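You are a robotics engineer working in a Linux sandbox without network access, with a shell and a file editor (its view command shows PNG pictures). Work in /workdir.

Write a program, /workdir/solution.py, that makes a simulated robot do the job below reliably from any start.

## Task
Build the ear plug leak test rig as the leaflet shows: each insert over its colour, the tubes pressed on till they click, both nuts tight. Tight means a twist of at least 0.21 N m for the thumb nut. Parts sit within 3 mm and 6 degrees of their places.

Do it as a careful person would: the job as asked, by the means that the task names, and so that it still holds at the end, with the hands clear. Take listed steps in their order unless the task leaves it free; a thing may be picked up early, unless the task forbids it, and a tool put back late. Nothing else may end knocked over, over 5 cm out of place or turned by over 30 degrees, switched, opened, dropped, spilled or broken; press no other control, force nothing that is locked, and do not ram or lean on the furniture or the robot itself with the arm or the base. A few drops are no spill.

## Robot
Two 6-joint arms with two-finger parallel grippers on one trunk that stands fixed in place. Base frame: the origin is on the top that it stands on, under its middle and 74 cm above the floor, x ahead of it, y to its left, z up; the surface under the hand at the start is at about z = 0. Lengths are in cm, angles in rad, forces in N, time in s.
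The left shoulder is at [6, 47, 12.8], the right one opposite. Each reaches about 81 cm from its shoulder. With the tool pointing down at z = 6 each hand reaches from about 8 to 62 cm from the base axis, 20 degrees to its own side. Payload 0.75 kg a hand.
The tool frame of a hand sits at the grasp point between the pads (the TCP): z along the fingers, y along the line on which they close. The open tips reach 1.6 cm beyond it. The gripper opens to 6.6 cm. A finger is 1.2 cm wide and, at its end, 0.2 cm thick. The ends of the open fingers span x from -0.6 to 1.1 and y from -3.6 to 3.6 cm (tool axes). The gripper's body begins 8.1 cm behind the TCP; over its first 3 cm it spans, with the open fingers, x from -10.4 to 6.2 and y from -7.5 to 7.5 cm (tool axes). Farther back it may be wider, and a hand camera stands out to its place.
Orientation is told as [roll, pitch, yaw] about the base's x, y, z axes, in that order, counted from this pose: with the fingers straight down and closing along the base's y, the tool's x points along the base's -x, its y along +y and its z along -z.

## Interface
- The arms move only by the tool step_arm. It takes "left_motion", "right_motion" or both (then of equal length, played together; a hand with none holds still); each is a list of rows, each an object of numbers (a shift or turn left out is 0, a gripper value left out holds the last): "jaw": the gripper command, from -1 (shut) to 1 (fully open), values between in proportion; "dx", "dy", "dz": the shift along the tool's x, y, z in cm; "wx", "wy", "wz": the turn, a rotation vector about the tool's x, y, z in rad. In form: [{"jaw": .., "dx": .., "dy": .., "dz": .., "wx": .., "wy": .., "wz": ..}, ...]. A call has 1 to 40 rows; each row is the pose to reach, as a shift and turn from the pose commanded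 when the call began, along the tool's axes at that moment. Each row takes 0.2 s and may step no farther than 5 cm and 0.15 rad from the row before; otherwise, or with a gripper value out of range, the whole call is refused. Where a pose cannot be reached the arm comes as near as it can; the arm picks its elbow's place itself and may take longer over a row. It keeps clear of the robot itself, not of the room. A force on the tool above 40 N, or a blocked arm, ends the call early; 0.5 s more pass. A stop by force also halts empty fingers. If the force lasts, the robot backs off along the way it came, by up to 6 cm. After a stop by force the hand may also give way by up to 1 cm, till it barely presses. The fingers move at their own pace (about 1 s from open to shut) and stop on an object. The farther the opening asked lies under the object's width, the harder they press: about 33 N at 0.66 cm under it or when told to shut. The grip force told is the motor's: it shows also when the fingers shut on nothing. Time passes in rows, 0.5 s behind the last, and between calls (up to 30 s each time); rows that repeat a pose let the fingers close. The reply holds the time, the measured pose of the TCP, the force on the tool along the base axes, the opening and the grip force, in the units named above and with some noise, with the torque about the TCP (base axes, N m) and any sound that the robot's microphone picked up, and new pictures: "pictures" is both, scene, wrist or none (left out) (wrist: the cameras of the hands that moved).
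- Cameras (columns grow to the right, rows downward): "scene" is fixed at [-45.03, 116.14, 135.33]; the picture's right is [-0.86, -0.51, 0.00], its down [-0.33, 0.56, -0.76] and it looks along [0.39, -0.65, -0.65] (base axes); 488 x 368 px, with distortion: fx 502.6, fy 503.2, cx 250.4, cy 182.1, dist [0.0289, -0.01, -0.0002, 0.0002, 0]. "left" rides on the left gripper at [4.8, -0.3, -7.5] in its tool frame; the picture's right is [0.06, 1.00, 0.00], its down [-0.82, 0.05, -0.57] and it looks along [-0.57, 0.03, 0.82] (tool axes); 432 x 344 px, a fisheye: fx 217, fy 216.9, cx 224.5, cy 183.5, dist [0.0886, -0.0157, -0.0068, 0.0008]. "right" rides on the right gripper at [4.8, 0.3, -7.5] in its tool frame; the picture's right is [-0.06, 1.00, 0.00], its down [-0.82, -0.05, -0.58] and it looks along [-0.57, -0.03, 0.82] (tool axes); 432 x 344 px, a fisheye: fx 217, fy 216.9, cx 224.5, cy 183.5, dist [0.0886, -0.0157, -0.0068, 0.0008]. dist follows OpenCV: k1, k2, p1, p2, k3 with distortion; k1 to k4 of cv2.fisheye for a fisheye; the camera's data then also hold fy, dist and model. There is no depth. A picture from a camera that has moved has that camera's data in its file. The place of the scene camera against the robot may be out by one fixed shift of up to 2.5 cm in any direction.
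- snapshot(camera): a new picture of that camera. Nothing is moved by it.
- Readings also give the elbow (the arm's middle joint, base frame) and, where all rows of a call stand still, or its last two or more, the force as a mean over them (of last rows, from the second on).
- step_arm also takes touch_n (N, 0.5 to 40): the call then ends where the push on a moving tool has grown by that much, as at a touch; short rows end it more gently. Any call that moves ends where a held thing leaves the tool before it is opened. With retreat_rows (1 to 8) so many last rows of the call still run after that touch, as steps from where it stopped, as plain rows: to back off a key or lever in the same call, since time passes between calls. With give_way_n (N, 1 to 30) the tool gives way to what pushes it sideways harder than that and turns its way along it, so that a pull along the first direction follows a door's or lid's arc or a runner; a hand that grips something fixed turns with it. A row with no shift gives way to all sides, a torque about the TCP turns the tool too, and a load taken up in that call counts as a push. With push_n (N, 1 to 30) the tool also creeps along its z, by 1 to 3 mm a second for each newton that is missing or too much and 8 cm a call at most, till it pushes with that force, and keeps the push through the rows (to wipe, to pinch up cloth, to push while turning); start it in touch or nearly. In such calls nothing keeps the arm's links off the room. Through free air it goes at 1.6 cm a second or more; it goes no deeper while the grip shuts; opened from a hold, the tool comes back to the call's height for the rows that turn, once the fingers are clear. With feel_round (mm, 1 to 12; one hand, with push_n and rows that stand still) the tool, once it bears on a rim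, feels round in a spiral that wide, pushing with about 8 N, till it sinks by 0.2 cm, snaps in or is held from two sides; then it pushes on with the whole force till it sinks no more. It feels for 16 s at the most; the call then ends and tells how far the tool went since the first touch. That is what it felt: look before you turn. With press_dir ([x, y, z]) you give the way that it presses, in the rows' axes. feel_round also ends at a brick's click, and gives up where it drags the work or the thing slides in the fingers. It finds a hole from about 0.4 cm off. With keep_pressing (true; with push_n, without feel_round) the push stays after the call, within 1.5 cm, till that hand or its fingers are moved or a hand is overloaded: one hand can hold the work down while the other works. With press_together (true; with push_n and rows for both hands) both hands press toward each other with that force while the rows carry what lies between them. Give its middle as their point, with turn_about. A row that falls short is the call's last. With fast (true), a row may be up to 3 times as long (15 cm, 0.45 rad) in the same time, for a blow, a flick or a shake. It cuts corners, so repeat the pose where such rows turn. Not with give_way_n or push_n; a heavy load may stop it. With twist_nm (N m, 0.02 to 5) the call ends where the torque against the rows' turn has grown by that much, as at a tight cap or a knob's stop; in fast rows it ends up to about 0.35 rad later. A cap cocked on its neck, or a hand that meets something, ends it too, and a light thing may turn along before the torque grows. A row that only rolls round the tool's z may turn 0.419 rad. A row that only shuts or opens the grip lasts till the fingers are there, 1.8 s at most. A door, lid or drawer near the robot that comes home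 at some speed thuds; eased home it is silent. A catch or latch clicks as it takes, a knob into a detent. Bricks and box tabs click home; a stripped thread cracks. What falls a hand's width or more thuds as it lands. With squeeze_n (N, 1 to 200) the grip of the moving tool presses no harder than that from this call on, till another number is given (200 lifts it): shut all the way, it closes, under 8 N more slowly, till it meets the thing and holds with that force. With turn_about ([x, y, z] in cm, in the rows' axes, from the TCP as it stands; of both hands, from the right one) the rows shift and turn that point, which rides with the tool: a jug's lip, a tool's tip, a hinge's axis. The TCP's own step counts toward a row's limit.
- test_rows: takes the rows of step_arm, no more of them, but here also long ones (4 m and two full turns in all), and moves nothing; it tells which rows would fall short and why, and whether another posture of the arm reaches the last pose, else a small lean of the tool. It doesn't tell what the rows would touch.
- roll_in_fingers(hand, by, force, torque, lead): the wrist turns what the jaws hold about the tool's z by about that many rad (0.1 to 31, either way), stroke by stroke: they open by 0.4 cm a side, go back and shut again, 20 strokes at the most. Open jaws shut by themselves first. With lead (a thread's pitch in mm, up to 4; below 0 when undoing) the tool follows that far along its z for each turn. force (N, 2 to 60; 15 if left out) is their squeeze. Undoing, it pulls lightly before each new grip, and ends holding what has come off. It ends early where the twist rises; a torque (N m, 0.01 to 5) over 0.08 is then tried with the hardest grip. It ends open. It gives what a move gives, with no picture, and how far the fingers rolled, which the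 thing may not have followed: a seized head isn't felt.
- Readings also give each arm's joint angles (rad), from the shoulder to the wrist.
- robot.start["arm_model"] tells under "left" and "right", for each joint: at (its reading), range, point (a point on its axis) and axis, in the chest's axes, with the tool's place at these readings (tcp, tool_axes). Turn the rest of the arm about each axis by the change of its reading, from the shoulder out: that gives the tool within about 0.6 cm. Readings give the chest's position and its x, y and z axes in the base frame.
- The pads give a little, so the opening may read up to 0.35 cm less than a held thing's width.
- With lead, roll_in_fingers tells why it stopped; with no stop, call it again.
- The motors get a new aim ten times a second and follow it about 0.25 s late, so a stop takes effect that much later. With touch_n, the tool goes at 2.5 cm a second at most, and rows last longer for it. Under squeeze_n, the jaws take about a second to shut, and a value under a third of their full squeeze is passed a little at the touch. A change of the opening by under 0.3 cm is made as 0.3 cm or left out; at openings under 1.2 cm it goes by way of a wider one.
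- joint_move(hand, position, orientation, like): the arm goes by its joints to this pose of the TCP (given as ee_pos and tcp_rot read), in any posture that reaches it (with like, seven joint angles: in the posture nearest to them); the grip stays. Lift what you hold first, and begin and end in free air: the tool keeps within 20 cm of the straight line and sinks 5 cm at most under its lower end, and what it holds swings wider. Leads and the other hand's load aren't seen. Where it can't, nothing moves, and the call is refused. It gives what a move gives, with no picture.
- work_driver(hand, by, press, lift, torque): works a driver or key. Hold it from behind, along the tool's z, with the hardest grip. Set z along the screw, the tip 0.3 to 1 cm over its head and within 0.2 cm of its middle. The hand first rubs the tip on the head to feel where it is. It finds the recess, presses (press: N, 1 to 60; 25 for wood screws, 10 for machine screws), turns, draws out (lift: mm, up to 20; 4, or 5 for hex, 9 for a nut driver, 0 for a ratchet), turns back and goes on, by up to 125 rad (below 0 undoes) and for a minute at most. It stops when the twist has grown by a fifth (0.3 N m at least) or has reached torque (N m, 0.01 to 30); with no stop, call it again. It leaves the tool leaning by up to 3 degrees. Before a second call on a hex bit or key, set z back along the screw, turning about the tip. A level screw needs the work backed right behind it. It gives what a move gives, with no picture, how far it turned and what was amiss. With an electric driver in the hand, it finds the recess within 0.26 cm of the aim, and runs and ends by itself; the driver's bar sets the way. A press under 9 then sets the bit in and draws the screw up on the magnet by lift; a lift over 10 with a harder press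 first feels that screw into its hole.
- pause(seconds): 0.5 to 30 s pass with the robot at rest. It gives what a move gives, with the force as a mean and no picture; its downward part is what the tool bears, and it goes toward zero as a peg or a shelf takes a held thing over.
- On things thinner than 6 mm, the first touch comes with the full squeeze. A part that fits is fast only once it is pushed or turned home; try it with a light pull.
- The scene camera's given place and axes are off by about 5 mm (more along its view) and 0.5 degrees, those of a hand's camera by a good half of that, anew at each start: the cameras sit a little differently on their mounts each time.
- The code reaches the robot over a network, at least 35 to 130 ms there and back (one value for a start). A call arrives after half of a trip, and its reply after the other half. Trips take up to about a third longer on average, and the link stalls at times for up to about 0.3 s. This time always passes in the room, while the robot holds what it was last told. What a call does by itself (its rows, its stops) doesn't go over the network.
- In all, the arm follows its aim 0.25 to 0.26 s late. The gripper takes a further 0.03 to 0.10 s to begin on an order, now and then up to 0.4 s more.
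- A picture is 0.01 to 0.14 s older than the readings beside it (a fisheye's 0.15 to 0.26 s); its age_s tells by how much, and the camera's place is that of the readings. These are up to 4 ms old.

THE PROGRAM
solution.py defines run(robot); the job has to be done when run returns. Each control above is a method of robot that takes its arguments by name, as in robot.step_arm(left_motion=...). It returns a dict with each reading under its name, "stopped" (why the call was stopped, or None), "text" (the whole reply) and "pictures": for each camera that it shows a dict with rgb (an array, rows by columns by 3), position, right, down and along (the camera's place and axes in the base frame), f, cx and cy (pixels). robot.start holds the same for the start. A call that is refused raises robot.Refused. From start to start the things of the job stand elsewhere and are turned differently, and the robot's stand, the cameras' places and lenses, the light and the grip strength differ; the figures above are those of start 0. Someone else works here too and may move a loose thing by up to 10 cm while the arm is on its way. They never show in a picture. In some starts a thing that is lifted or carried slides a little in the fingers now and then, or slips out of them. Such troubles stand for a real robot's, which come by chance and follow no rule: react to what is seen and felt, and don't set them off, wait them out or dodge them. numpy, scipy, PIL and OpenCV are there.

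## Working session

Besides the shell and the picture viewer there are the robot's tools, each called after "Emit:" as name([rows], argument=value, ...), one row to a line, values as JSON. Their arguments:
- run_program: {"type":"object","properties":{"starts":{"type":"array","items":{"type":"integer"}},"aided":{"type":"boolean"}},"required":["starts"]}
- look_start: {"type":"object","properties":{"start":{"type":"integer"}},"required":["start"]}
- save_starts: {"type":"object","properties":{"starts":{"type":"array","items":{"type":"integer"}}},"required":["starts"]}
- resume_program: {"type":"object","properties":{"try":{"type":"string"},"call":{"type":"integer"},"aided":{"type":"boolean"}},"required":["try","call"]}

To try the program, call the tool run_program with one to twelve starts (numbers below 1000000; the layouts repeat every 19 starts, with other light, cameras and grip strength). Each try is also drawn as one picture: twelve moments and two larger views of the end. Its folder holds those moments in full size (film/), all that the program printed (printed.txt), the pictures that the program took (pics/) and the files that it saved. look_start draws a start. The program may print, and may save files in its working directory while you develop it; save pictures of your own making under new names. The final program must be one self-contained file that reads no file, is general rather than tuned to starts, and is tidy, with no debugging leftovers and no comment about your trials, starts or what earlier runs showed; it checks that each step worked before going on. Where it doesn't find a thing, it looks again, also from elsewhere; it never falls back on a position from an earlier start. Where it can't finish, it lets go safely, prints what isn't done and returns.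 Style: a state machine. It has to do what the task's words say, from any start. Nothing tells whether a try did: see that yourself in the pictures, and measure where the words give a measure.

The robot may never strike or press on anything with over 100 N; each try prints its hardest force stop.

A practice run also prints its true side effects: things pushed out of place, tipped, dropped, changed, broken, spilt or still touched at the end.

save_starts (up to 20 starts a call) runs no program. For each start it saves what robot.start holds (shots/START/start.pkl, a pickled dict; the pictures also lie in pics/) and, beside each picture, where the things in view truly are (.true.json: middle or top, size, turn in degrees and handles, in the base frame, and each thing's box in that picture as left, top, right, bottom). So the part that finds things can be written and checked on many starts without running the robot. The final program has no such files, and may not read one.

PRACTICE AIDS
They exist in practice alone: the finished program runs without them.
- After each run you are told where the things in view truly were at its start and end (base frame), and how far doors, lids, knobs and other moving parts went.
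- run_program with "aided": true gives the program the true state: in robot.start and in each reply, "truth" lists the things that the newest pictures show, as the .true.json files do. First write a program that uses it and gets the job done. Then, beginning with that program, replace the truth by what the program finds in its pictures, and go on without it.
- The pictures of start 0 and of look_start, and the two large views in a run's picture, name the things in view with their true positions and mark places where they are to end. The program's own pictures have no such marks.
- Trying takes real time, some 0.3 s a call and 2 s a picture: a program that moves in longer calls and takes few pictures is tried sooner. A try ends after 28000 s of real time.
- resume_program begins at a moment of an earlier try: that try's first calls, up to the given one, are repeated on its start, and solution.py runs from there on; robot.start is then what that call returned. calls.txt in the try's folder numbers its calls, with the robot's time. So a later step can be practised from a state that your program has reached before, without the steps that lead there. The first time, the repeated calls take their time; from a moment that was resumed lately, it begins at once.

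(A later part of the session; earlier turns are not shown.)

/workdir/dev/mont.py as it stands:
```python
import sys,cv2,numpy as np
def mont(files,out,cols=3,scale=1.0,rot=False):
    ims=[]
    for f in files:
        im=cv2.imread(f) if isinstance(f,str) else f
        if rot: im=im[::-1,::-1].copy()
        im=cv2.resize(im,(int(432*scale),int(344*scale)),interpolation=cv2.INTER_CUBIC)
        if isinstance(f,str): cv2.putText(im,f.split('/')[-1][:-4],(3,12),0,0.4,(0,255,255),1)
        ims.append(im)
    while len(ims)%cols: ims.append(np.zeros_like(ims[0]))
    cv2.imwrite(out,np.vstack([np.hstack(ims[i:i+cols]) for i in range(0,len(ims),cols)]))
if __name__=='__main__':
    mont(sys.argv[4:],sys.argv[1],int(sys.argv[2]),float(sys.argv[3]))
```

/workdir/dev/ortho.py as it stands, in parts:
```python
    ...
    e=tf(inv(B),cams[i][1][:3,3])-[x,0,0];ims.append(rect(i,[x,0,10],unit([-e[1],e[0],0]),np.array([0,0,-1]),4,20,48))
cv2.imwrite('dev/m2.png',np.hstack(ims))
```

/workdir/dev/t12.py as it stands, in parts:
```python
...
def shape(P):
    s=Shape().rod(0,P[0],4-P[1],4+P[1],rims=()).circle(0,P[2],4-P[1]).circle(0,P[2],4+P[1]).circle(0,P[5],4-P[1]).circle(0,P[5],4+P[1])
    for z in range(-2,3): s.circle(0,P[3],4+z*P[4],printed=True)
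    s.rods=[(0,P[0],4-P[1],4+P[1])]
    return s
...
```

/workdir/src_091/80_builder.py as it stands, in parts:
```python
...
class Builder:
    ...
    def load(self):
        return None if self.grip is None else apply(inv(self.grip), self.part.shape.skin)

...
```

View /workdir/dev/m.png

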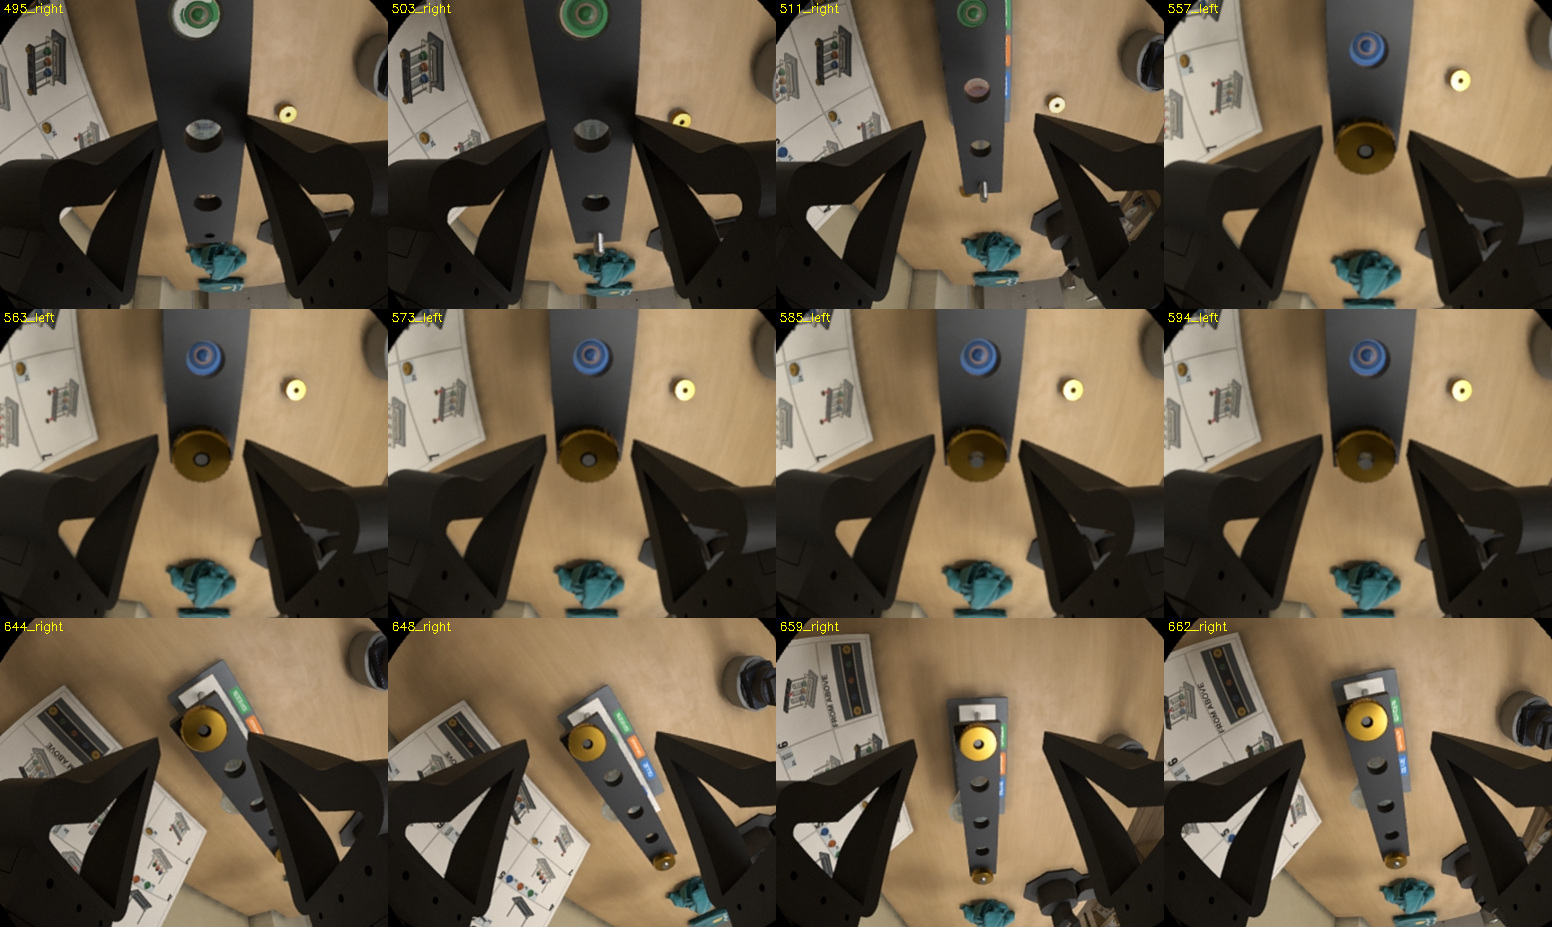

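```bash
cd /workdir && cat src/80_builder.py
```

```text
# ------------------------------------------------------------------------------------ the job

@dataclass(eq=False)
class Step:
    """One part's way into the rig."""
    verb: str
    kind: str
    tone: str
    seat: np.ndarray  # its pose on the base
    ledges: tuple     # the heights above that at which it may catch on a rim
    torque: float = 0  # for a nut that is on its post already: how tight it is to be made, in N m

    def __str__(self):
        name = f"{self.tone} insert" if self.kind == "insert" else self.kind
        return f"{self.verb} the {name} at x = {self.seat[0, 3]:.1f}"

    def mishaps(self):
        """How the part may stick short of its seat: an insert cocked in its hole, a plate caught on the posts."""
        if self.kind == "insert":
            return [spin @ shift(z=1.6) @ turn(y=0.4) @ shift(z=-1.0) for spin in ROUND[::3]]
        return [shift(z=ledge) for ledge in self.ledges if self.kind in PLATES]


# Torques as the wrist reads them: the aim for a nut, and the least that will do. The wrist's own friction is
# 0.03 N m of that, and a nut resists undoing with about four fifths of the rest.
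TIGHT, JUST_TIGHT = 0.39, 0.32
INSERTS = [Step("fit", "insert", colour, shift(x=x, z=5.6), (1.0,)) for colour, x in LABELS.items()]
TUBES = [Step("fit", "tube", "grey", shift(x=x, z=8.0), (0.9,)) for x in LABELS.values()]
STEPS = [Step("fit", "tray", "grey", shift(z=BASE_TOP), (0.6,)),
         Step("fit", "deck", "grey", shift(z=5.6), (POST_TOP - 5.6, THREAD_END - 5.6)),
         *INSERTS,
         # A jolt may throw a bare insert out of its hole, so each is checked again before its tube goes on.
         *(step for insert, tube in zip(INSERTS, TUBES) for step in (replace(insert, verb="check"), tube)),
         Step("fit", "bar", "grey", shift(z=15.8), (POST_TOP - 15.8, THREAD_END - 15.8)),
         *(Step("fit", "nut", "brass", shift(x=x, z=NUT_START), (POST_TOP - NUT_START,)) for x in POSTS),
         *(Step("tighten", "nut", "brass", shift(x=x, z=NUT_END), (), torque)
           for x, torque in zip(POSTS[::-1] * 2, (0.11, TIGHT, TIGHT)))]
PLATES = ("deck", "bar")
FEET = {kind: np.array([[-x, 0, 0], [x, 0, 0]]) for kind, x in (("tray", 7.8), ("deck", POSTS[1]), ("bar", POSTS[1]))}
PECKS = np.vstack([np.zeros((2, 3)), ring(0.09, 5), np.zeros(3), ring(0.19, 8)])[:, :2]
# Tool poses of the left arm from which its camera sees the table: position, yaw, pitch.
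SURVEY = [((36, 32, 27), 0.0, -0.15), ((18, 28, 27), -0.2, -0.3), ((17, 9, 27), -0.5, -0.15), ((22, 7, 27), 0.1, 0.35),
          ((31, 9, 27), -0.3, 0.0), ((31, 13, 26), -1.5, 0.3), ((39, 17, 27), -2.2, 0.2), ((44, 20, 28), -0.7, 0.1)]
PARKING = ((30, 44, 28), 0.0, 0.0)
SEARCH_TARGETS = np.array([(x, y, 0) for x in (4, 22, 40) for y in (-36, -12, 12, 36)])
STROKE = 5.0       # of the wrist, on a nut
POST_REACH = 50.0  # from a shoulder: how far out an upright hand works on a nut with ease
TOWS = np.vstack([np.zeros(3)] + [ring(radius, 16) for radius in (1.2, 2.4, 3.6)])
MAX_SETBACKS = 10  # for one step


def mirrored(arm, position, yaw, pitch):
    return pointing_down(np.multiply(position, (1, arm.side, 1)), yaw * arm.side, pitch)


class Builder:
    """The state machine. Each state is a method that gives the next state."""

    def __init__(self, robot):
        self.link = Link(robot)
        self.arms = [Arm(name, self.link) for name in ("left", "right")]
        self.arm = self.arms[0]                   # the arm at work; the other one is parked
        self.world = World(self.arms)
        self.todo, self.setbacks = list(STEPS), 0
        self.chosen = []                          # the arms and grips that this step has tried
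        self.space = Space([])
        self.table_colour = self.view = None
        self.part = self.pick = self.drop = None  # the part at hand, and where it is taken and left
        self.spot = None                          # its place on the table, if it goes there first
        self.grip = self.pinch = None             # the tool in the held part's frame: last seen, and as taken
        self.grip_seen, self.grip_tries = False, 0
        self.aside = np.zeros(2)                  # from the seat as reckoned to the seat as last seen

    def run(self):
        state = self.survey
        while state:
            try:
                state = state()
            except Setback as setback:
                state = self.after(setback)
        print("Not done: " + "; ".join(map(str, self.todo)) if self.todo else "The rig is built.")

    def after(self, setback):
        print(f"Setback{f' ({self.step})' if self.todo else ''}: {setback}")
        self.setbacks += 1
        if self.setbacks <= MAX_SETBACKS:
            return self.recover
        return {1: self.give_up, 2: self.give_up, 3: self.set_down_here}.get(self.setbacks - MAX_SETBACKS)

    @property
    def step(self):
        return self.todo[0]

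    def load(self):
        return None if self.grip is None else apply(inv(self.grip), self.part.shape.skin)

    def holding(self):
        return abs(self.arm.opening - WIDTH[self.part.kind] + 0.15) < 0.45

    def place(self):
        return shift(*self.aside) @ self.world.base.pose @ self.step.seat if self.spot is None else self.spot

    def goal(self):
        """The tool's pose with the part in its next place."""
        return self.place() @ self.drop.symmetry @ self.grip

    # -- moving

    def travel(self, goal):
        self.arm.glide(self.space.route(self.arm, self.arm.joints, goal, self.arm.opening, self.load()))

    def park(self):
        goal = self.arm.joints_for(mirrored(self.arm, *PARKING))
        if abs(self.arm.joints - goal).max() > 0.15:
            self.travel(goal)

    def engage(self, arm):
        if arm is not self.arm:
            self.park()
            self.arm = arm

    def withdraw(self):
        """Straight up into free air."""
        arm = self.arm
        arm.anchor()
        height = self.space.headroom(arm, FULL_OPENING if self.grip is None else arm.opening, self.load())
        if height:
            arm.straight(shift(z=height) @ arm.tool(arm.joints), 0.4)

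    # -- looking

    def take_view(self):
        self.view = View(self.arm, self.arm.rest(5, picture=True))
        if self.table_colour is not None:
            self.view.classify(self.table_colour)
        return self.view

    def look(self):
        """Takes a picture, measures what the hand holds and checks the table. Gives the things it showed."""
        view, world = self.take_view(), self.world
        if self.grip is not None:
            self.measure_grip(view)
        shown = world.update(view)
        if world.base in shown and self.todo:
            self.aside = ((world.base_as_seen(view) - world.base.pose) @ self.step.seat)[:2, 3]
        return shown

    def look_at(self, target, rank, lowest=22.0):
        """Looks at a point from the easiest side, or from another one for a higher rank."""
        arms = self.arms if self.grip is None else [self.arm]
        options = [(cost + (arm is not self.arm), arm, joints) for arm in arms
                   for cost, joints in self.space.lookouts(arm, target, self.load(), lowest)]
        if not options:
            return []
        _, arm, joints = sorted(options, key=lambda option: option[0])[2 * rank % len(options)]
        self.engage(arm)
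        self.travel(joints)
        if self.grip is None:
            arm.set_opening(FULL_OPENING, 4)
        return self.look()

    def measure_grip(self, view):
        """Fits the held part as it was pinched, or farther afield where that shows clearly better: it may slide."""
        to_camera, held = inv(view.arm.mount()), inv(self.pinch)
        centred = shift(held[0, 3], 0, held[2, 3]) @ turn(y=np.arctan2(held[0, 2], held[2, 2]))
        blockers = [(body.shape, inv(view.camera()) @ body.pose) for body in self.world.bodies]

        def fit_near(swing, slack, doubt):
            guess = shift(z=1.0) @ turn(y=swing) @ shift(z=-1.0) @ centred
            return Fitter(view.between_fingers(), self.part.shape, self.part.tone, to_camera @ guess,
                          to_camera @ shift(z=1.0), (0.01, slack, 0.01, doubt, 0.05, doubt), blockers).run()

        tight, loose = (0.01, 0.02) if self.part.kind == "nut" else (0.02, 0.1)
        fit, slid = fit_near(0, tight, 0.05), False
        for enough, swings, slack, doubt in ((0.85, [0], loose, 0.3), (0.6, spread(-0.8, 0.8, 0.2), 0.1, 0.7)):
            if fit.matched < enough or not fit.plausible():
                other = max((fit_near(swing, slack, doubt) for swing in swings), key=Fit.merit)
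                if other.beats(fit):
                    fit, slid = other, True
        self.grip_seen = fit.plausible()
        if self.grip_seen:
            self.grip = inv(view.arm.mount() @ fit.pose)
            if slid or norm((self.grip - self.pinch)[:3, 3]) > 3:
                self.pinch = self.grip
        view.loads = [(self.part.shape, to_camera @ inv(self.grip))]

    def insist_on_grip(self):
        if not (self.grip_seen and self.holding()):
            raise Setback("the part does not show in the hand")

    def vantage(self, near):
        """Joints close to the pose from which the camera sees much of the base past the load."""
        arm, options = self.arm, []
        for radius, lift in itertools.product((0, 5, 10, 15), (0, 4)):
            for offset in ring(radius, 8 if radius else 1):
                joints = arm.joints_for(shift(*offset + (0, 0, lift)) @ near)
                if joints is not None and self.space.clearance(arm, joints, arm.opening, self.load()) >= FREE_AIR:
                    fitter = self.world.fitter(self.view, self.world.base, camera=arm.tool(joints) @ arm.mount())
                    options.append((min(len(fitter.edges(fitter.guess).points), 220) - 4 * (radius + lift), joints))
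        return max(options, key=lambda option: option[0], default=(0, self.drop.top))[1]

    # -- states: finding things

    def survey(self):
        """Sweeps both cameras over the table; from other angles after a setback."""
        views, veer = [], 0.35 * np.sin(2 * self.setbacks)
        for arm in self.arms:
            x, y, _ = arm.tool(arm.joints)[:3, 3]
            if abs(y) < 20:
                arm.glide(arm.path([pointing_down((x - 2, y + 3 * arm.side, 26))]))
            arm.glide(arm.path([mirrored(arm, *PARKING)]), jaw=1)
        for self.arm in self.arms:
            for position, yaw, pitch in SURVEY:
                self.arm.glide(self.arm.path([mirrored(self.arm, position, yaw + veer, pitch)]))
                views.append(self.take_view())
            self.arm.glide(self.arm.path([mirrored(self.arm, *PARKING)]))
        self.table_colour = np.median(np.vstack([view.colour[:140][view.clear[:140]][::7] for view in views]), axis=0)
        for view in views:
            view.classify(self.table_colour)
        self.world.find_base(views)
        if self.world.base is None:
            raise Setback("the base is nowhere to be seen")
        self.world.resight(views)
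        self.world.detect(views, self.world.unfound)
        for arm in self.arms:
            arm.mount_doubt = 8
        for view in views:
            view.clear = view.clear_of_fingers()
        self.world.resight(views)
        return self.plan

    def missing(self):
        """The parts that are not found, the one that is needed now first."""
        parts = [item for item in self.world.unfound if item[0] in WIDTH]
        return sorted(parts, key=lambda item: item != (self.step.kind, self.step.tone))

    def search(self):
        """Looks for a missing part: where it was last, from several sides, and then all over the table."""
        world, wanted, views = self.world, self.missing()[0], [self.view]
        self.space = Space(world.bodies)
        last = world.last_seen.get(wanted, world.base.centre) * (1, 1, 0)
        targets = [(last, rank + self.setbacks) for rank in range(3)]
        targets += [(target, 0) for target in sorted(SEARCH_TARGETS, key=lambda target: norm(target - last))]
        for target, rank in targets:
            self.look_at(target, rank)
            views.append(self.view)
            for part in world.detect(views[-3:], [wanted], fallen=True):
                if self.inspect(part):
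                    return self.plan
                views.clear()
        raise Setback(f"the {wanted[1]} {wanted[0]} is nowhere to be seen")

    def inspect(self, part):
        """Looks closely from three sides at what seems to be the part. Gives it as it lies, or None."""
        views, self.space = [], Space(self.world.bodies)
        self.world.bodies.remove(part)
        self.world.unfound.append((part.kind, part.tone))
        for rank in range(3):
            self.look_at(part.centre, rank, lowest=16.0 if part.kind in TIPPED else 22.0)
            views.append(self.view)
        return self.world.recognise(views, Body(part.kind, part.tone, part.pose, fallen=True))

    def find_rig(self):
        """Looks for the base from several sides, with the part in the hand."""
        for rank in range(5):
            self.world.refind_base(self.view)
            self.space = Space(self.world.bodies)
            if self.world.base in self.look_at(self.world.base.centre, rank):
                return self.arrive
        raise Setback("the base is nowhere to be seen")

    # -- states: bringing a part to its place

    def step_for(self, part):
        return next(step for step in self.todo if (step.kind, step.tone) == (part.kind, part.tone))

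    def space_without(self, part, steps=()):
        """The room round a part, once these steps are done."""
        to_come = [Body(step.kind, step.tone, self.world.base.pose @ step.seat) for step in steps]
        return Space([body for body in self.world.bodies if body is not part] + to_come)

    def picks(self, space, part):
        return space.stations(self.arms, part.kind, part.pose, LIFT, GRIPS[part.kind])

    def drops(self, space, step, grips=None):
        """The stations at the step's seat. A nut needs an upright hand, whose camera looks down on the post."""
        grips = [(cost, grip) for cost, grip in grips or GRIPS[step.kind] if step.kind != "nut" or grip[2, 2] < -0.9]
        return space.stations(self.arms, step.kind, self.world.base.pose @ step.seat, step.ledges[0] + 1.0, grips)

    def plan(self):
        """Decides what is to be done next for the step at hand."""
        if not self.todo:
            return self.finish
        if self.grip is not None:
            return self.reroute
        if seated := self.world.seated(self.step.kind, self.step.seat):
            self.part = seated
            return self.tighten if self.step.torque else self.check
        if self.missing() and (self.setbacks < 2 or not self.world.loose(self.step.kind, self.step.tone)):
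            return self.search
        return self.look_ahead if self.step.kind in ("deck", "tube", "bar") and self.setbacks < 2 else self.choose
< truncated lines 302-413 >
...   if not arrived:
                joints = arm.joints_for(shift(z=self.drop.height) @ self.goal(), margin=0)
                self.travel(self.drop.top if joints is None else joints)
                self.look()
        return self.seat

    def misses(self, offset=(0, 0)):
        """From where each foot of the held part is to stand to where it is."""
        feet = apply(inv(self.grip), FEET.get(self.part.kind, np.zeros((1, 3))))
        return apply(self.arm.tool(self.arm.joints), feet) - apply(shift(*offset) @ self.goal(), feet)

    def height(self):
        return self.misses()[:, 2].mean()

    def move_to(self, height, step=0.2, **options):
        self.arm.straight(shift(z=height) @ self.goal(), step, **options)

    def hover(self, height, offset=(0, 0)):
        for _ in range(6):
            self.arm.nudge(shift(*offset, height) @ self.goal())
            if norm((self.misses(offset) - (0, 0, height)) * (1, 1, 0.4)).max() < 0.05:
                break

    def peck(self, ledge, attempt):
        """Comes straight down on a rim from just above it; a little to the side on later attempts."""
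        offset = PECKS[attempt]
        self.hover(ledge + 0.2, offset)
        for depth in (-0.05, 0.1, 0.3, 0.45)[:3 if self.part.kind in PLATES else 4]:
            self.arm.nudge(shift(*offset, ledge - depth) @ self.goal(), learn=depth < 0.2)

    def ease_on(self, ledge, attempt):
        """The same as a peck, but in one slow move, which does not jolt the loose inserts."""
        if attempt:
            self.move_to(ledge + 0.5)
        self.hover(ledge + 0.4, PECKS[attempt])
        for depth in (0.45, 0.75):
            self.arm.straight(shift(*PECKS[attempt], ledge - depth) @ self.goal(), 0.1, learn=False)
            if not ledge - 0.25 < self.height() < ledge - 0.03:  # clearly in, or clearly caught
                break

    def tip_in(self, ledge, attempt):
        """Dips one side of a plate's holes past the step on the posts, slides up to them and levels it."""
        side, along, place = (-1) ** attempt, (0, 0.06, -0.06)[attempt // 2 % 3], self.place()
        for roll, across, depth in ((0.035, -0.08, -0.2), (0.035, -0.08, 0.15), (0.03, 0.12, 0.25), (0, 0.05, 0.35)):
            pose = place @ shift(along, side * across, ledge - depth) @ turn(x=side * roll) @ inv(place) @ self.goal()
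            self.arm.straight(pose, 0.1 if across < 0 else 0.03, learn=depth < 0)

    def feel_past(self, ledge, way):
        """Lowers the part past a rim that may catch it."""
        self.move_to(ledge + 0.6, 0.6)
        for attempt in range(len(PECKS)):
            way(ledge, attempt)
            self.look()
            self.insist_on_grip()
            if self.misses()[:, 2].max() < ledge - (0.11 if self.part.kind in PLATES else 0.22):
                return
        raise Setback("the part does not go in")

    def lower(self):
        """Takes the part down to its place or the table; a plate that tilts and jams is measured and levelled."""
        for _ in range(3):
            for height in spread(0, max(self.height(), 0.01), 1.0)[-2::-1]:
                self.move_to(max(height, 0.05), learn=height > 0)
                if self.height() > height + 0.4:
                    break
            else:
                return
            if self.spot is not None:
                return
            self.look()
            self.move_to(self.height() + 0.3)
        raise Setback("the part is blocked")

    def seat(self):
        if self.spot is None:
            self.insist_on_grip()
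            ways = [self.ease_on] if self.part.kind in ("insert", "tube") else [self.peck, self.tip_in]
            for ledge, way in zip(self.step.ledges, ways):
                self.feel_past(ledge, way)
            if self.part.kind == "nut":  # it jams on the post when pushed, but slides to the thread by itself
                self.move_to(min(self.height(), 0.45))
                return self.release
        self.lower()
        return self.tow if self.spot is None and self.step.kind == "deck" else self.release

    def overreach(self, base_pose):
        posts = apply(base_pose, FEET["deck"])[:, :2]
        return max(min(norm(arm.root()[:2, 3] - post) for arm in self.arms) - POST_REACH for post in posts)

    def tow(self):
        """Finds the rig a place a little nearer, if an upright hand could not reach over both posts otherwise."""
        world, base = self.world, self.world.base
        others = Space([body for body in world.bodies if body is not base and body.seat is None])
        for way in sorted(TOWS, key=lambda way: 3 * max(self.overreach(shift(*way) @ base.pose), 0) + norm(way)):
            if not way.any():
                break
            swept = apply(base.pose, base.shape.skin) + np.outer((0.3, 0.6, 1), way)[:, None]
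            if others.gap(swept).min() > 0.5 and others.station(self.arm, "deck", shift(*way) @ self.place(), self.grip,
                                                                self.drop.symmetry, self.drop.height):
                world.forget(base)
                world.move_rig(shift(*way) @ base.pose)
                return self.drag
        return self.release

    def drag(self):
        """Takes the deck, and the rig with it, to the new place. The arm gives way, so it is aimed past that."""
        beyond = np.zeros(2)
        for _ in range(3):
            self.arm.straight(shift(*beyond, 0.05) @ self.goal(), 0.15, learn=False)
            miss = self.misses()[:, :2].mean(0)
            if norm(miss) < 0.4:
                break
            beyond = np.clip(beyond - miss, -2, 2)
        return self.release

    def note_left(self):
        """The part is out of the hand, and taken to be in its next place."""
        part = self.part
        part.pose, part.fallen, self.grip = self.place() @ self.drop.symmetry, False, None
        part.seat = self.step.seat @ self.drop.symmetry if self.spot is None else None
        self.world.bodies.append(part)

    def release(self):
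        goal = self.goal()
        self.arm.let_go(WIDTH[self.part.kind])
        self.note_left()
        self.arm.straight(shift(z=self.drop.height) @ goal, 0.8)
        self.arm.set_opening(open_for(self.part.kind), 2)
        self.look()
        return self.plan

    def fit_part(self, mishaps=()):
        """The pose of the part on the rig in the newest picture, or None: as reckoned, unless another shows better."""
        camera, fit = self.view.camera(), self.world.fitter(self.view, self.part, 0.1).run()
        for enough, poses, doubt, tilt in ((0.85, [self.part.pose], 0.7, 0.07), (0.75, mishaps, 0.3, 0.12)):
            if fit.matched < enough and poses:
                fitter = self.world.fitter(self.view, self.part, doubt, tilt)
                other = max((fitter.moved_to(inv(camera) @ pose).run() for pose in poses), key=Fit.merit)
                fit = other if other.beats(fit) else fit
        return camera @ fit.pose if fit.plausible() else None

    def check(self):
        """Looks whether the part stands in its place; from other sides too before it is taken up again."""
        part, seat, elsewhere = self.part, self.world.base.pose @ self.step.seat, None
        mishaps = [seat @ mishap @ inv(seat) @ part.pose for mishap in self.step.mishaps()]
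        self.space = Space(self.world.bodies + [Body(part.kind, part.tone, pose) for pose in mishaps])
        for rank in range(5):
            if rank:
                self.look_at(part.centre, rank - 1)
            pose = self.fit_part(mishaps)
            if pose is not None and part.is_near(pose):
                return {"tube": self.press, "nut": self.run_down}.get(part.kind, self.advance)
            elsewhere = elsewhere if pose is None else pose
        part.seat = None
        if elsewhere is None:
            self.world.lose(part)
        else:
            part.pose, part.fallen = elsewhere, True
        raise Setback("the part is not in its place")

    def advance(self):
        if self.todo.pop(0).kind in PLATES:
            self.world.join(self.part)
        self.setbacks, self.chosen = 0, []
        return self.plan

    # -- states: making parts fast

    def take_station(self, grips, rise):
        """Brings the better arm over the part that stands on the rig."""
        part, self.space = self.part, Space(self.world.bodies)
        stations = self.space_without(part).stations(self.arms, part.kind, part.pose, rise, grips, carried=False).values()
        if not stations:
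            raise Setback("no arm reaches the part on the rig")
        self.pick = min(stations, key=lambda station: station.cost + 0.3 * (station.arm is not self.arm))
        self.engage(self.pick.arm)
        self.travel(self.pick.top)

    def sight_part(self):
        """Looks at the part on the rig; gives the way from its middle as reckoned to its middle as seen."""
        self.look()
        pose = self.fit_part()
        return np.zeros(3) if pose is None else apply(pose, self.part.shape.skin.mean(0)) - self.part.centre

    def press(self):
        """Sets both fingertips on the tube's rim and pushes, harder and harder, till it clicks."""
        if self.link.clicked:
            return self.advance
        self.take_station(ON_RIM, 3.0)
        arm, tool = self.arm, shift(*self.sight_part()[:2]) @ self.pick.tool(self.part.pose)
        arm.set_opening(2.55)
        arm.straight(shift(z=1.0) @ tool, 0.5)
        for height in (0.5, 0.3, 0.3):
            arm.nudge(shift(z=height) @ tool)
        force = 0
        while force < 60 and not self.link.clicked and arm.tool(arm.joints)[2, 3] > tool[2, 3] - 0.8:
            arm.push(tool, force, force := force + 3)
        while force > 0:
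            arm.push(tool, force, force := max(force - 6, 0))
        arm.nudge(shift(z=0.3) @ arm.tool(arm.joints))
        arm.straight(shift(z=self.pick.height) @ tool, 0.8)
        if not self.link.clicked:
            raise Setback("the tube does not click")
        self.part.seat = shift(z=-0.2) @ self.part.seat
        arm.set_opening(FULL_OPENING, 3)
        self.look()
        return self.advance

    def sink_nut(self, way):
        self.part.seat = shift(z=-way) @ self.part.seat
        self.world.move_rig(self.world.base.pose)

    def regrip_nut(self, squeeze):
        """Opens, winds the wrist back, centres and shuts on the nut; tells how much higher than reckoned it shows."""
        arm = self.arm
        arm.set_opening(open_for("nut"), 3)
        arm.spin(-arm.spun - STROKE / 2, 0.4)
        aside = self.sight_part()
        middle, tool = self.part.pose[:3, 3] + (*aside[:2], self.pick.grip[2, 3]), arm.tool(arm.joints)
        tool = pointing_down(middle, np.arctan2(-tool[1, 0], -tool[0, 0]))
        if norm(middle - arm.tool(arm.joints)[:3, 3]) > 0.5:
            arm.straight(tool, 0.3)
        for _ in range(5):
            if norm((middle - arm.tool(arm.joints)[:3, 3]) * (1, 1, 0.5)) > 0.05:
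                arm.nudge(tool)
        arm.aim = arm.joints
        arm.set_opening(0, 6, squeeze)
        if not self.holding():
            self.leave_nut()
            raise Setback("the fingers did not close on the nut")
        return aside[2]

    def turn_nut(self, angle, speed):
        self.sink_nut(LEAD * angle)
        self.arm.spin(angle, speed)

    def leave_nut(self):
        self.arm.let_go(WIDTH["nut"])
        self.withdraw()

    def run_down(self):
        """Spins the nut down to just above the bar: one nut that pressed on it alone would tip it."""
        self.take_station(ON_NUT, 2.5)
        lags = [0, 0]
        for _ in range(16):
            left = (self.part.seat[2, 3] - NUT_END - 0.04) / LEAD
            if left < 1:
                self.leave_nut()
                return self.advance
            lags.append(self.regrip_nut(12))
            if min(lags[-3:]) > 0.25:
                self.sink_nut(-0.2)
                lags.append(0)
            self.turn_nut(min(left, STROKE), 0.3)
        self.leave_nut()
        raise Setback("the nut does not go down its thread")

    def tighten(self):
        """Turns the nut on in small steps till two readings in a row show the torque; regrips where the pads slip."""
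        self.take_station(ON_NUT, 2.5)
        arm, wanted = self.arm, self.step.torque
        for _ in range(6):
            self.regrip_nut(200)
            torques, start = [0, 0], arm.tool(arm.joints)[:3, 3]
            while arm.spun < STROKE / 2:
                self.turn_nut(0.07 if torques[-1] < 0.25 else 0.04, 0.04)
                torques.append(arm.torque)
                if min(torques[-2:]) > wanted:
                    self.leave_nut()
                    return self.advance
                if arm.opening < 2.68 or norm(arm.tool(arm.joints)[:3, 3] - start) > 0.35:
                    wanted = min(wanted, max(wanted - 0.025, JUST_TIGHT))
                    break
        self.leave_nut()
        raise Setback("the nut does not get tight")

    # -- states: trouble and the end

    def get_clear(self):
        """Notes it if the hand has lost its part, and takes the hand into free air."""
        arm = self.arm
        arm.anchor()
        if self.grip is not None and arm.opening < 1.2:
            if self.spot is None and norm(self.misses()[:, :2]).max() < 0.4:
                self.note_left()
            else:
                self.part.pose, self.grip = arm.tool(arm.joints) @ inv(self.grip), None
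                self.world.lose(self.part)
        if self.grip is None and arm.squeezing:
            arm.let_go(WIDTH[self.part.kind])
        self.withdraw()

    def recover(self):
        """Gets the hand clear and takes stock."""
        if self.world.base is None:
            return self.survey
        self.get_clear()
        if self.grip is None:
            self.arm.set_opening(FULL_OPENING)
        self.look()
        return self.plan

    def give_up(self):
        """Sets down on the table what the hand still holds."""
        self.get_clear()
        if self.grip is not None:
            self.space = Space(self.world.bodies)
            self.choose_spot({})
            self.travel(self.drop.top)
            self.lower()
            self.release()
        return self.finish

    def set_down_here(self):
        """The last resort: sinks straight down till the part bears on something, and lets go."""
        arm = self.arm
        arm.anchor()
        if self.grip is not None:
            tool = arm.tool(arm.joints)
            points = apply(tool, self.load())
            depth = next(depth for depth in np.arange(0, 60, 0.1)
                         if points[:, 2].min() < depth or self.space.gap(points - (0, 0, depth)).min() < 0)
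            self.grip = None
            try:
                arm.straight(shift(z=-depth) @ tool, 0.3)
            finally:
                arm.let_go(WIDTH[self.part.kind])
            self.withdraw()

    def finish(self):
        self.park()


def run(robot):
    Builder(robot).run()
```

```bash
cd /workdir && R=runs/091_start181/pics; python dev/mont.py dev/m.png 4 0.9 $R/350_right.png $R/358_right.png $R/361_right.png $R/384_right.png $R/398_left.png $R/414_left.png $R/440_right.png $R/449_right.png $R/451_right.png $R/471_right.png $R/475_right.png $R/483_right.png
```

```text
(no output)
```

View /workdir/dev/m.png

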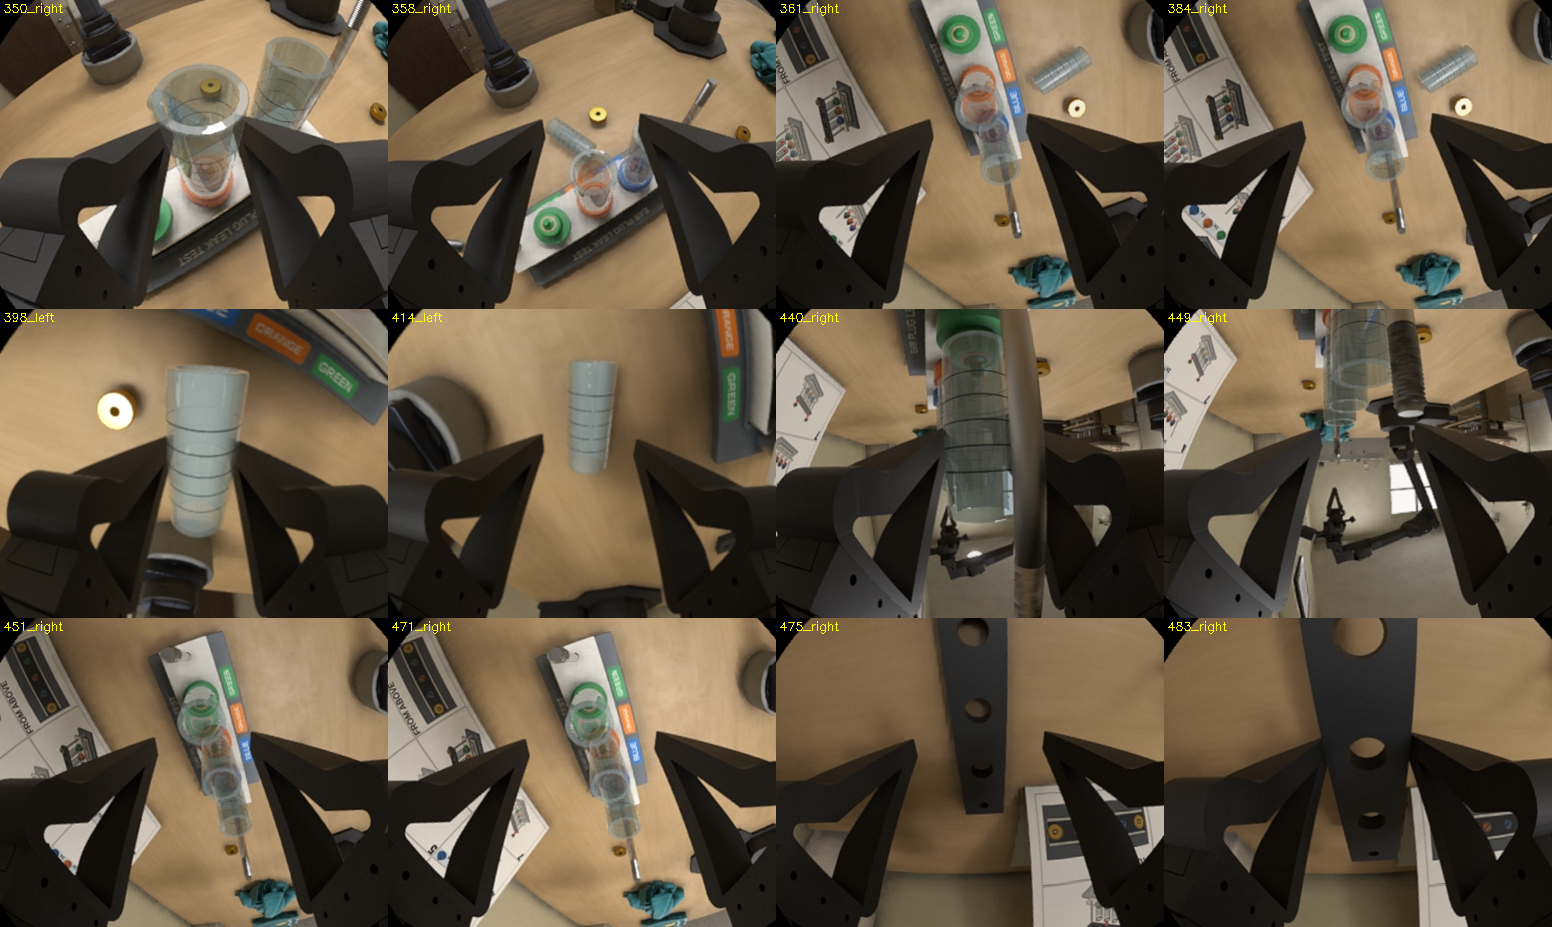

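```bash
cd /workdir && sed -n 298,416p src/80_builder.py
```

```text
            return self.tighten if self.step.torque else self.check
        if self.missing() and (self.setbacks < 2 or not self.world.loose(self.step.kind, self.step.tone)):
            return self.search
        return self.look_ahead if self.step.kind in ("deck", "tube", "bar") and self.setbacks < 2 else self.choose

    def look_ahead(self):
        """Moves a part that is needed later to a free spot, if the growing rig would put it out of reach."""
        for part in self.world.bodies:
            if part.kind in WIDTH and part.seat is None and norm((part.centre - self.world.base.centre)[:2]) < 25:
                step = self.step_for(part)
                later = self.space_without(part, self.todo[:self.todo.index(step)])
                if step is not self.step and not later.reaches(self.arms, part):
                    self.part, self.space = part, self.space_without(part)
                    if len(self.chosen) < 4 and (picks := self.picks(self.space, part)):
                        self.pick, self.drop, self.spot = later.relay(part.kind, picks, self.drops(later, step))
                        return self.approach
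        return self.choose

    def choose(self):
        """Chooses a part, an arm and a grip; and a spot on the way, if no one grip serves both ends."""
        plans = []
        for part in self.world.loose(self.step.kind, self.step.tone):
            space = self.space_without(part)
            picks, drops = self.picks(space, part), self.drops(space, self.step)
            for key in picks:
                picks[key].cost += 2 * self.chosen.count(key) * (self.setbacks > 1)
            plans.append((space.direct(picks, drops), part, space, picks, drops))
        (_, self.pick, self.drop), self.part, self.space, picks, drops = min(plans, key=lambda plan: (plan[0][0], not plan[3]))
        self.spot = None
        if not drops or len(self.chosen) > 2 * MAX_SETBACKS:
            raise Setback("no grip brings the part to its place")
        if not picks:
            return self.dislodge
        if self.pick is None:
            self.pick, self.drop, self.spot = self.space.relay(self.step.kind, picks, drops)
        return self.approach

    def dislodge(self):
        """Pushes a part that no grip reaches with the fingertips; it is then looked for anew."""
        part, others, self.space = self.part, self.space, Space(self.world.bodies)
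        if not (push := others.shove(self.arms, part, self.space)):
            self.world.lose(part)
            raise Setback("the part lies out of reach")
        arm, top, start, way = push
        self.chosen.append((arm, None))
        self.engage(arm)
        self.arm.set_opening(POKER)
        self.travel(top)
        arm.straight(start, 0.5)
        part.pose, self.space = shift(*way) @ part.pose, others
        self.world.lose(part)
        for share in (1, 0.8):
            arm.straight(shift(*share * way) @ start, 0.25)
        return self.recover

    def reroute(self):
        """Finds a way on for the part as it now sits in the hand: to the rig, or to the table for a fresh grip."""
        self.space, self.spot, step = Space(self.world.bodies), None, self.step_for(self.part)
        self.grip_tries += 1
        self.drop = self.drops(self.space, step, [(0, self.grip)]).get((self.arm, id(self.grip)))
        if self.drop is None or step is not self.step or not (self.grip_seen and self.holding()) or self.grip_tries > 1:
            self.choose_spot(self.drops(self.space, step))
        return self.carry

    def choose_spot(self, drops):
        held = {(self.arm, id(self.grip)): Station(self.arm, self.grip, np.eye(4), 0, self.arm.joints, 0)}
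        _, self.drop, self.spot = self.space.relay(self.part.kind, held, drops)

    def approach(self):
        self.chosen.append((self.pick.arm, id(self.pick.grip)))
        self.engage(self.pick.arm)
        before = self.part.pose
        self.travel(self.pick.top)
        self.arm.set_opening(FULL_OPENING, 3)
        shown = self.look()
        if self.part in self.world.bodies and self.part not in shown:
            self.world.lose(self.part)
        if self.part not in shown or norm(untwist(inv(before) @ self.part.pose)[3:]) > 0.6:
            raise Setback("the part is not where it was")
        return self.grasp

    def grasp(self):
        arm, tool, opening = self.arm, self.pick.tool(self.part.pose), open_for(self.part.kind)
        arm.straight(shift(z=self.pick.height) @ tool, 1.0, jaw=jaw_for(opening))
        for height in (3.0, 1.0, 0.35, 0.0):
            arm.straight(shift(z=height) @ tool, 0.5)
        arm.set_opening(0, 8)
        if not self.holding():
            arm.set_opening(opening)
            self.world.lose(self.part)
            raise Setback("the fingers did not close on the part")
        self.world.remove(self.part)
        self.grip = self.pinch = inv(self.part.pose @ self.pick.symmetry) @ arm.tool(arm.joints)
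        self.grip_tries, self.link.clicked = 0, False
        aside = np.zeros(3) if self.part.fallen else self.space.way_out(apply(self.part.pose, self.part.shape.skin))
        if aside.any():
            arm.straight(shift(*aside[:2], 0.4) @ tool, 0.3)
        arm.straight(shift(*aside[:2], self.pick.height) @ tool, 1.0)
        self.look()
        self.insist_on_grip()
        return self.carry

    def carry(self):
        if self.spot is None:
            self.travel(self.vantage(self.arm.tool(self.drop.top)))
            if self.world.base not in self.look():
                return self.find_rig
        return self.arrive

    def arrive(self):
        arm = self.arm
        for arrived in (False, True):
            slid = untwist(inv(self.drop.grip) @ self.grip)
            if norm(slid[:3]) > 0.12 or norm(slid[3:]) > 0.8 or norm((arm.tool(self.drop.top) - self.goal())[:2, 3]) > 1.5:
                raise Setback("the part has slid in the fingers, or its place has moved")
            if not arrived:
                joints = arm.joints_for(shift(z=self.drop.height) @ self.goal(), margin=0)
                self.travel(self.drop.top if joints is None else joints)
                self.look()
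```

```bash
cd /workdir && python - <<'E'
import cv2, numpy as np
R='runs/091_start181/pics/'
out=[]
for n,(x0,y0,x1,y1) in (('451_right',(130,10,330,310)),('471_right',(130,10,330,310)),('487_right',(100,0,330,344)),('495_right',(110,0,340,344)),('511_right',(130,0,330,300))):
    im=cv2.imread(R+n+'.png')[y0:y1,x0:x1]
    s=780/im.shape[0]
    im=cv2.resize(im,None,fx=s,fy=s,interpolation=cv2.INTER_CUBIC)[:778]
    cv2.putText(im,n,(5,20),0,0.7,(0,255,255),2); out.append(im)
cv2.imwrite('dev/m.png',np.hstack(out[:3])); cv2.imwrite('dev/m2.png',np.hstack(out[3:]))
E
sed -n '425,470p' runs/091_start181/calls.txt | cut -c1-200
```

```text
425 1067.4 s step_arm
426 1069.6 s step_arm
427 1071.8 s step_arm
428 1074.8 s step_arm
429 1076.4 s step_arm
430 1083.7 s step_arm
431 1085.3 s step_arm
432 1089.5 s step_arm
433 1091.1 s step_arm
434 1093.8 s step_arm
435 1094.6 s joint_move
436 1095.4 s joint_move
437 1096.3 s joint_move
438 1097.1 s joint_move
439 1097.9 s joint_move
440 1098.8 s joint_move
441 1100.3 s step_arm
442 1103.2 s step_arm
443 1107.4 s step_arm
444 1110.1 s step_arm
445 1114.1 s step_arm
446 1122.7 s step_arm
447 1123.5 s step_arm
448 1125.1 s step_arm
449 1127.5 s step_arm
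450 1129.1 s step_arm
451 1130.5 s step_arm
452 1131.9 s step_arm
453 1133.3 s step_arm
454 1136.5 s step_arm
455 1137.7 s step_arm
456 1139.3 s step_arm
457 1150.7 s step_arm
458 1155.6 s step_arm
459 1156.8 s step_arm
460 1158.4 s step_arm
461 1160.5 s step_arm
462 1164.0 s step_arm
463 1167.0 s step_arm
464 1169.4 s step_arm
465 1170.6 s step_arm
466 1172.8 s step_arm
467 1175.8 s step_arm
468 1177.4 s step_arm
469 1183.0 s step_arm
470 1184.6 s step_arm
```

View /workdir/dev/m.png

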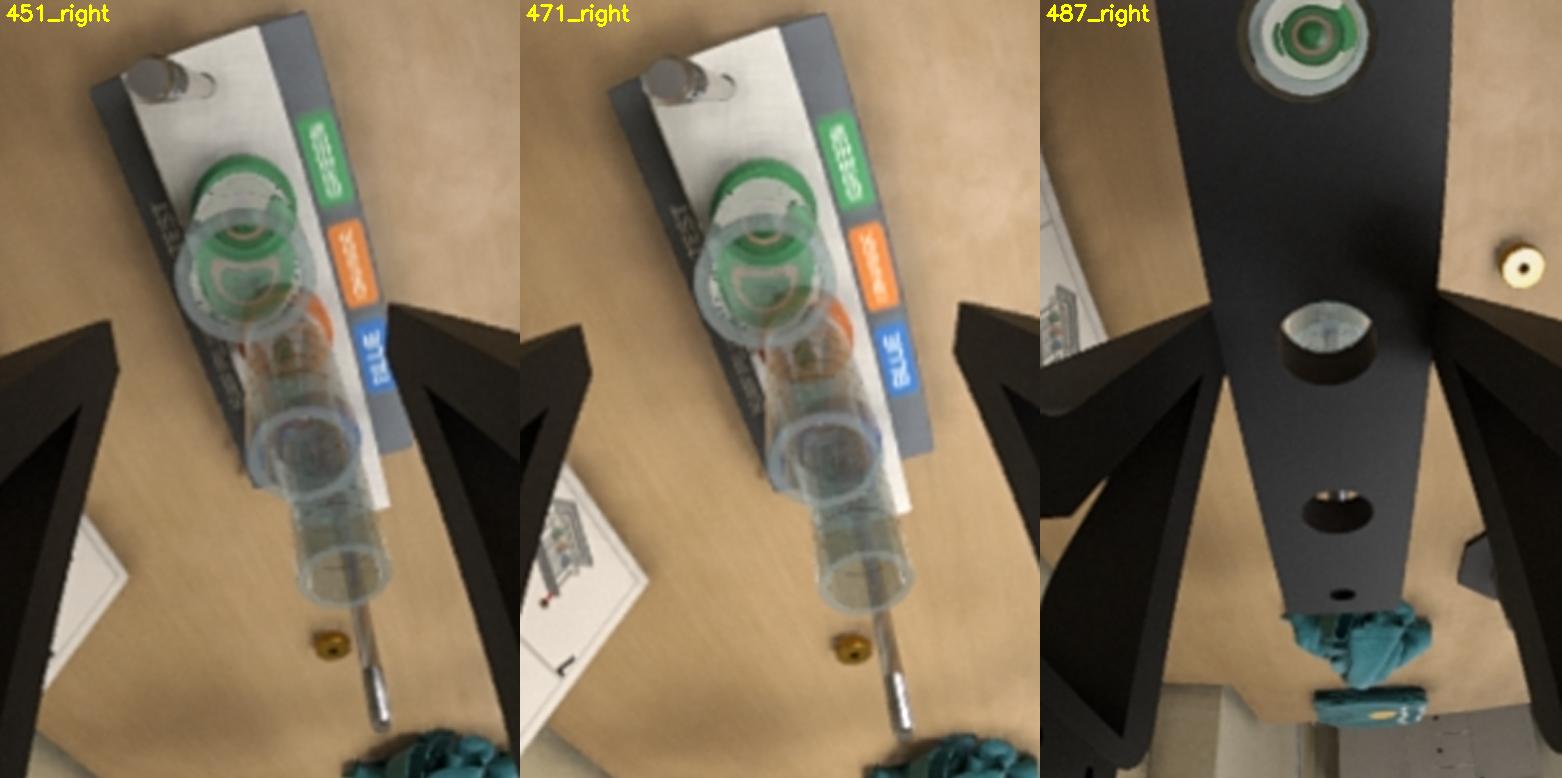

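View /workdir/dev/m2.png

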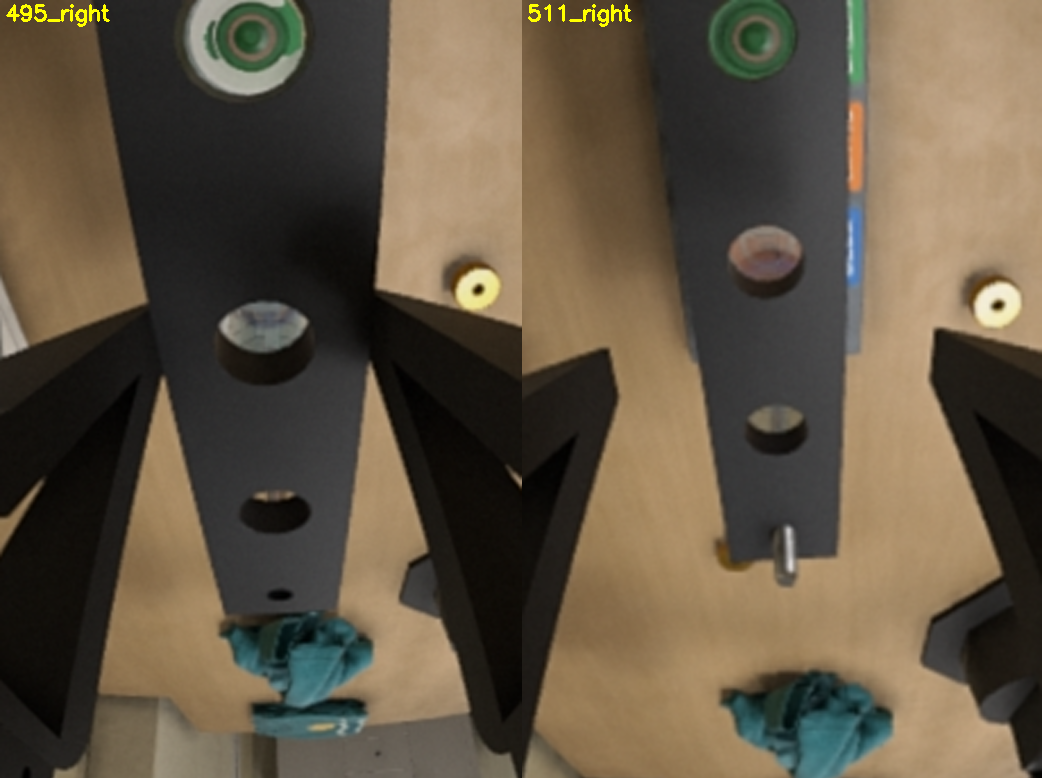

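```bash
cd /workdir && R=runs/091_start181/pics; python dev/mont.py dev/m.png 4 0.9 $R/537_left.png $R/545_left.png $R/549_left.png $R/594_left.png $R/609_right.png $R/618_right.png $R/620_right.png $R/622_right.png $R/625_right.png $R/628_right.png $R/636_right.png $R/644_right.png; python - <<'E'
import json
for n in ('622','625','628','636','644','648'):
    d=json.load(open(f'/workdir/runs/091_start181/pics/{n}_right.json')); print(n,{k:d[k] for k in d if k in('position','age_s','time')})
E
```

```text
622 {'position': [36.36, -14.33, 27.53], 'age_s': 0.219}
625 {'position': [21.0, 4.86, 21.92], 'age_s': 0.195}
628 {'position': [25.75, -13.35, 30.87], 'age_s': 0.201}
636 {'position': [25.42, -13.44, 27.92], 'age_s': 0.194}
644 {'position': [25.41, -13.52, 30.97], 'age_s': 0.211}
648 {'position': [24.95, -13.61, 33.86], 'age_s': 0.208}
```

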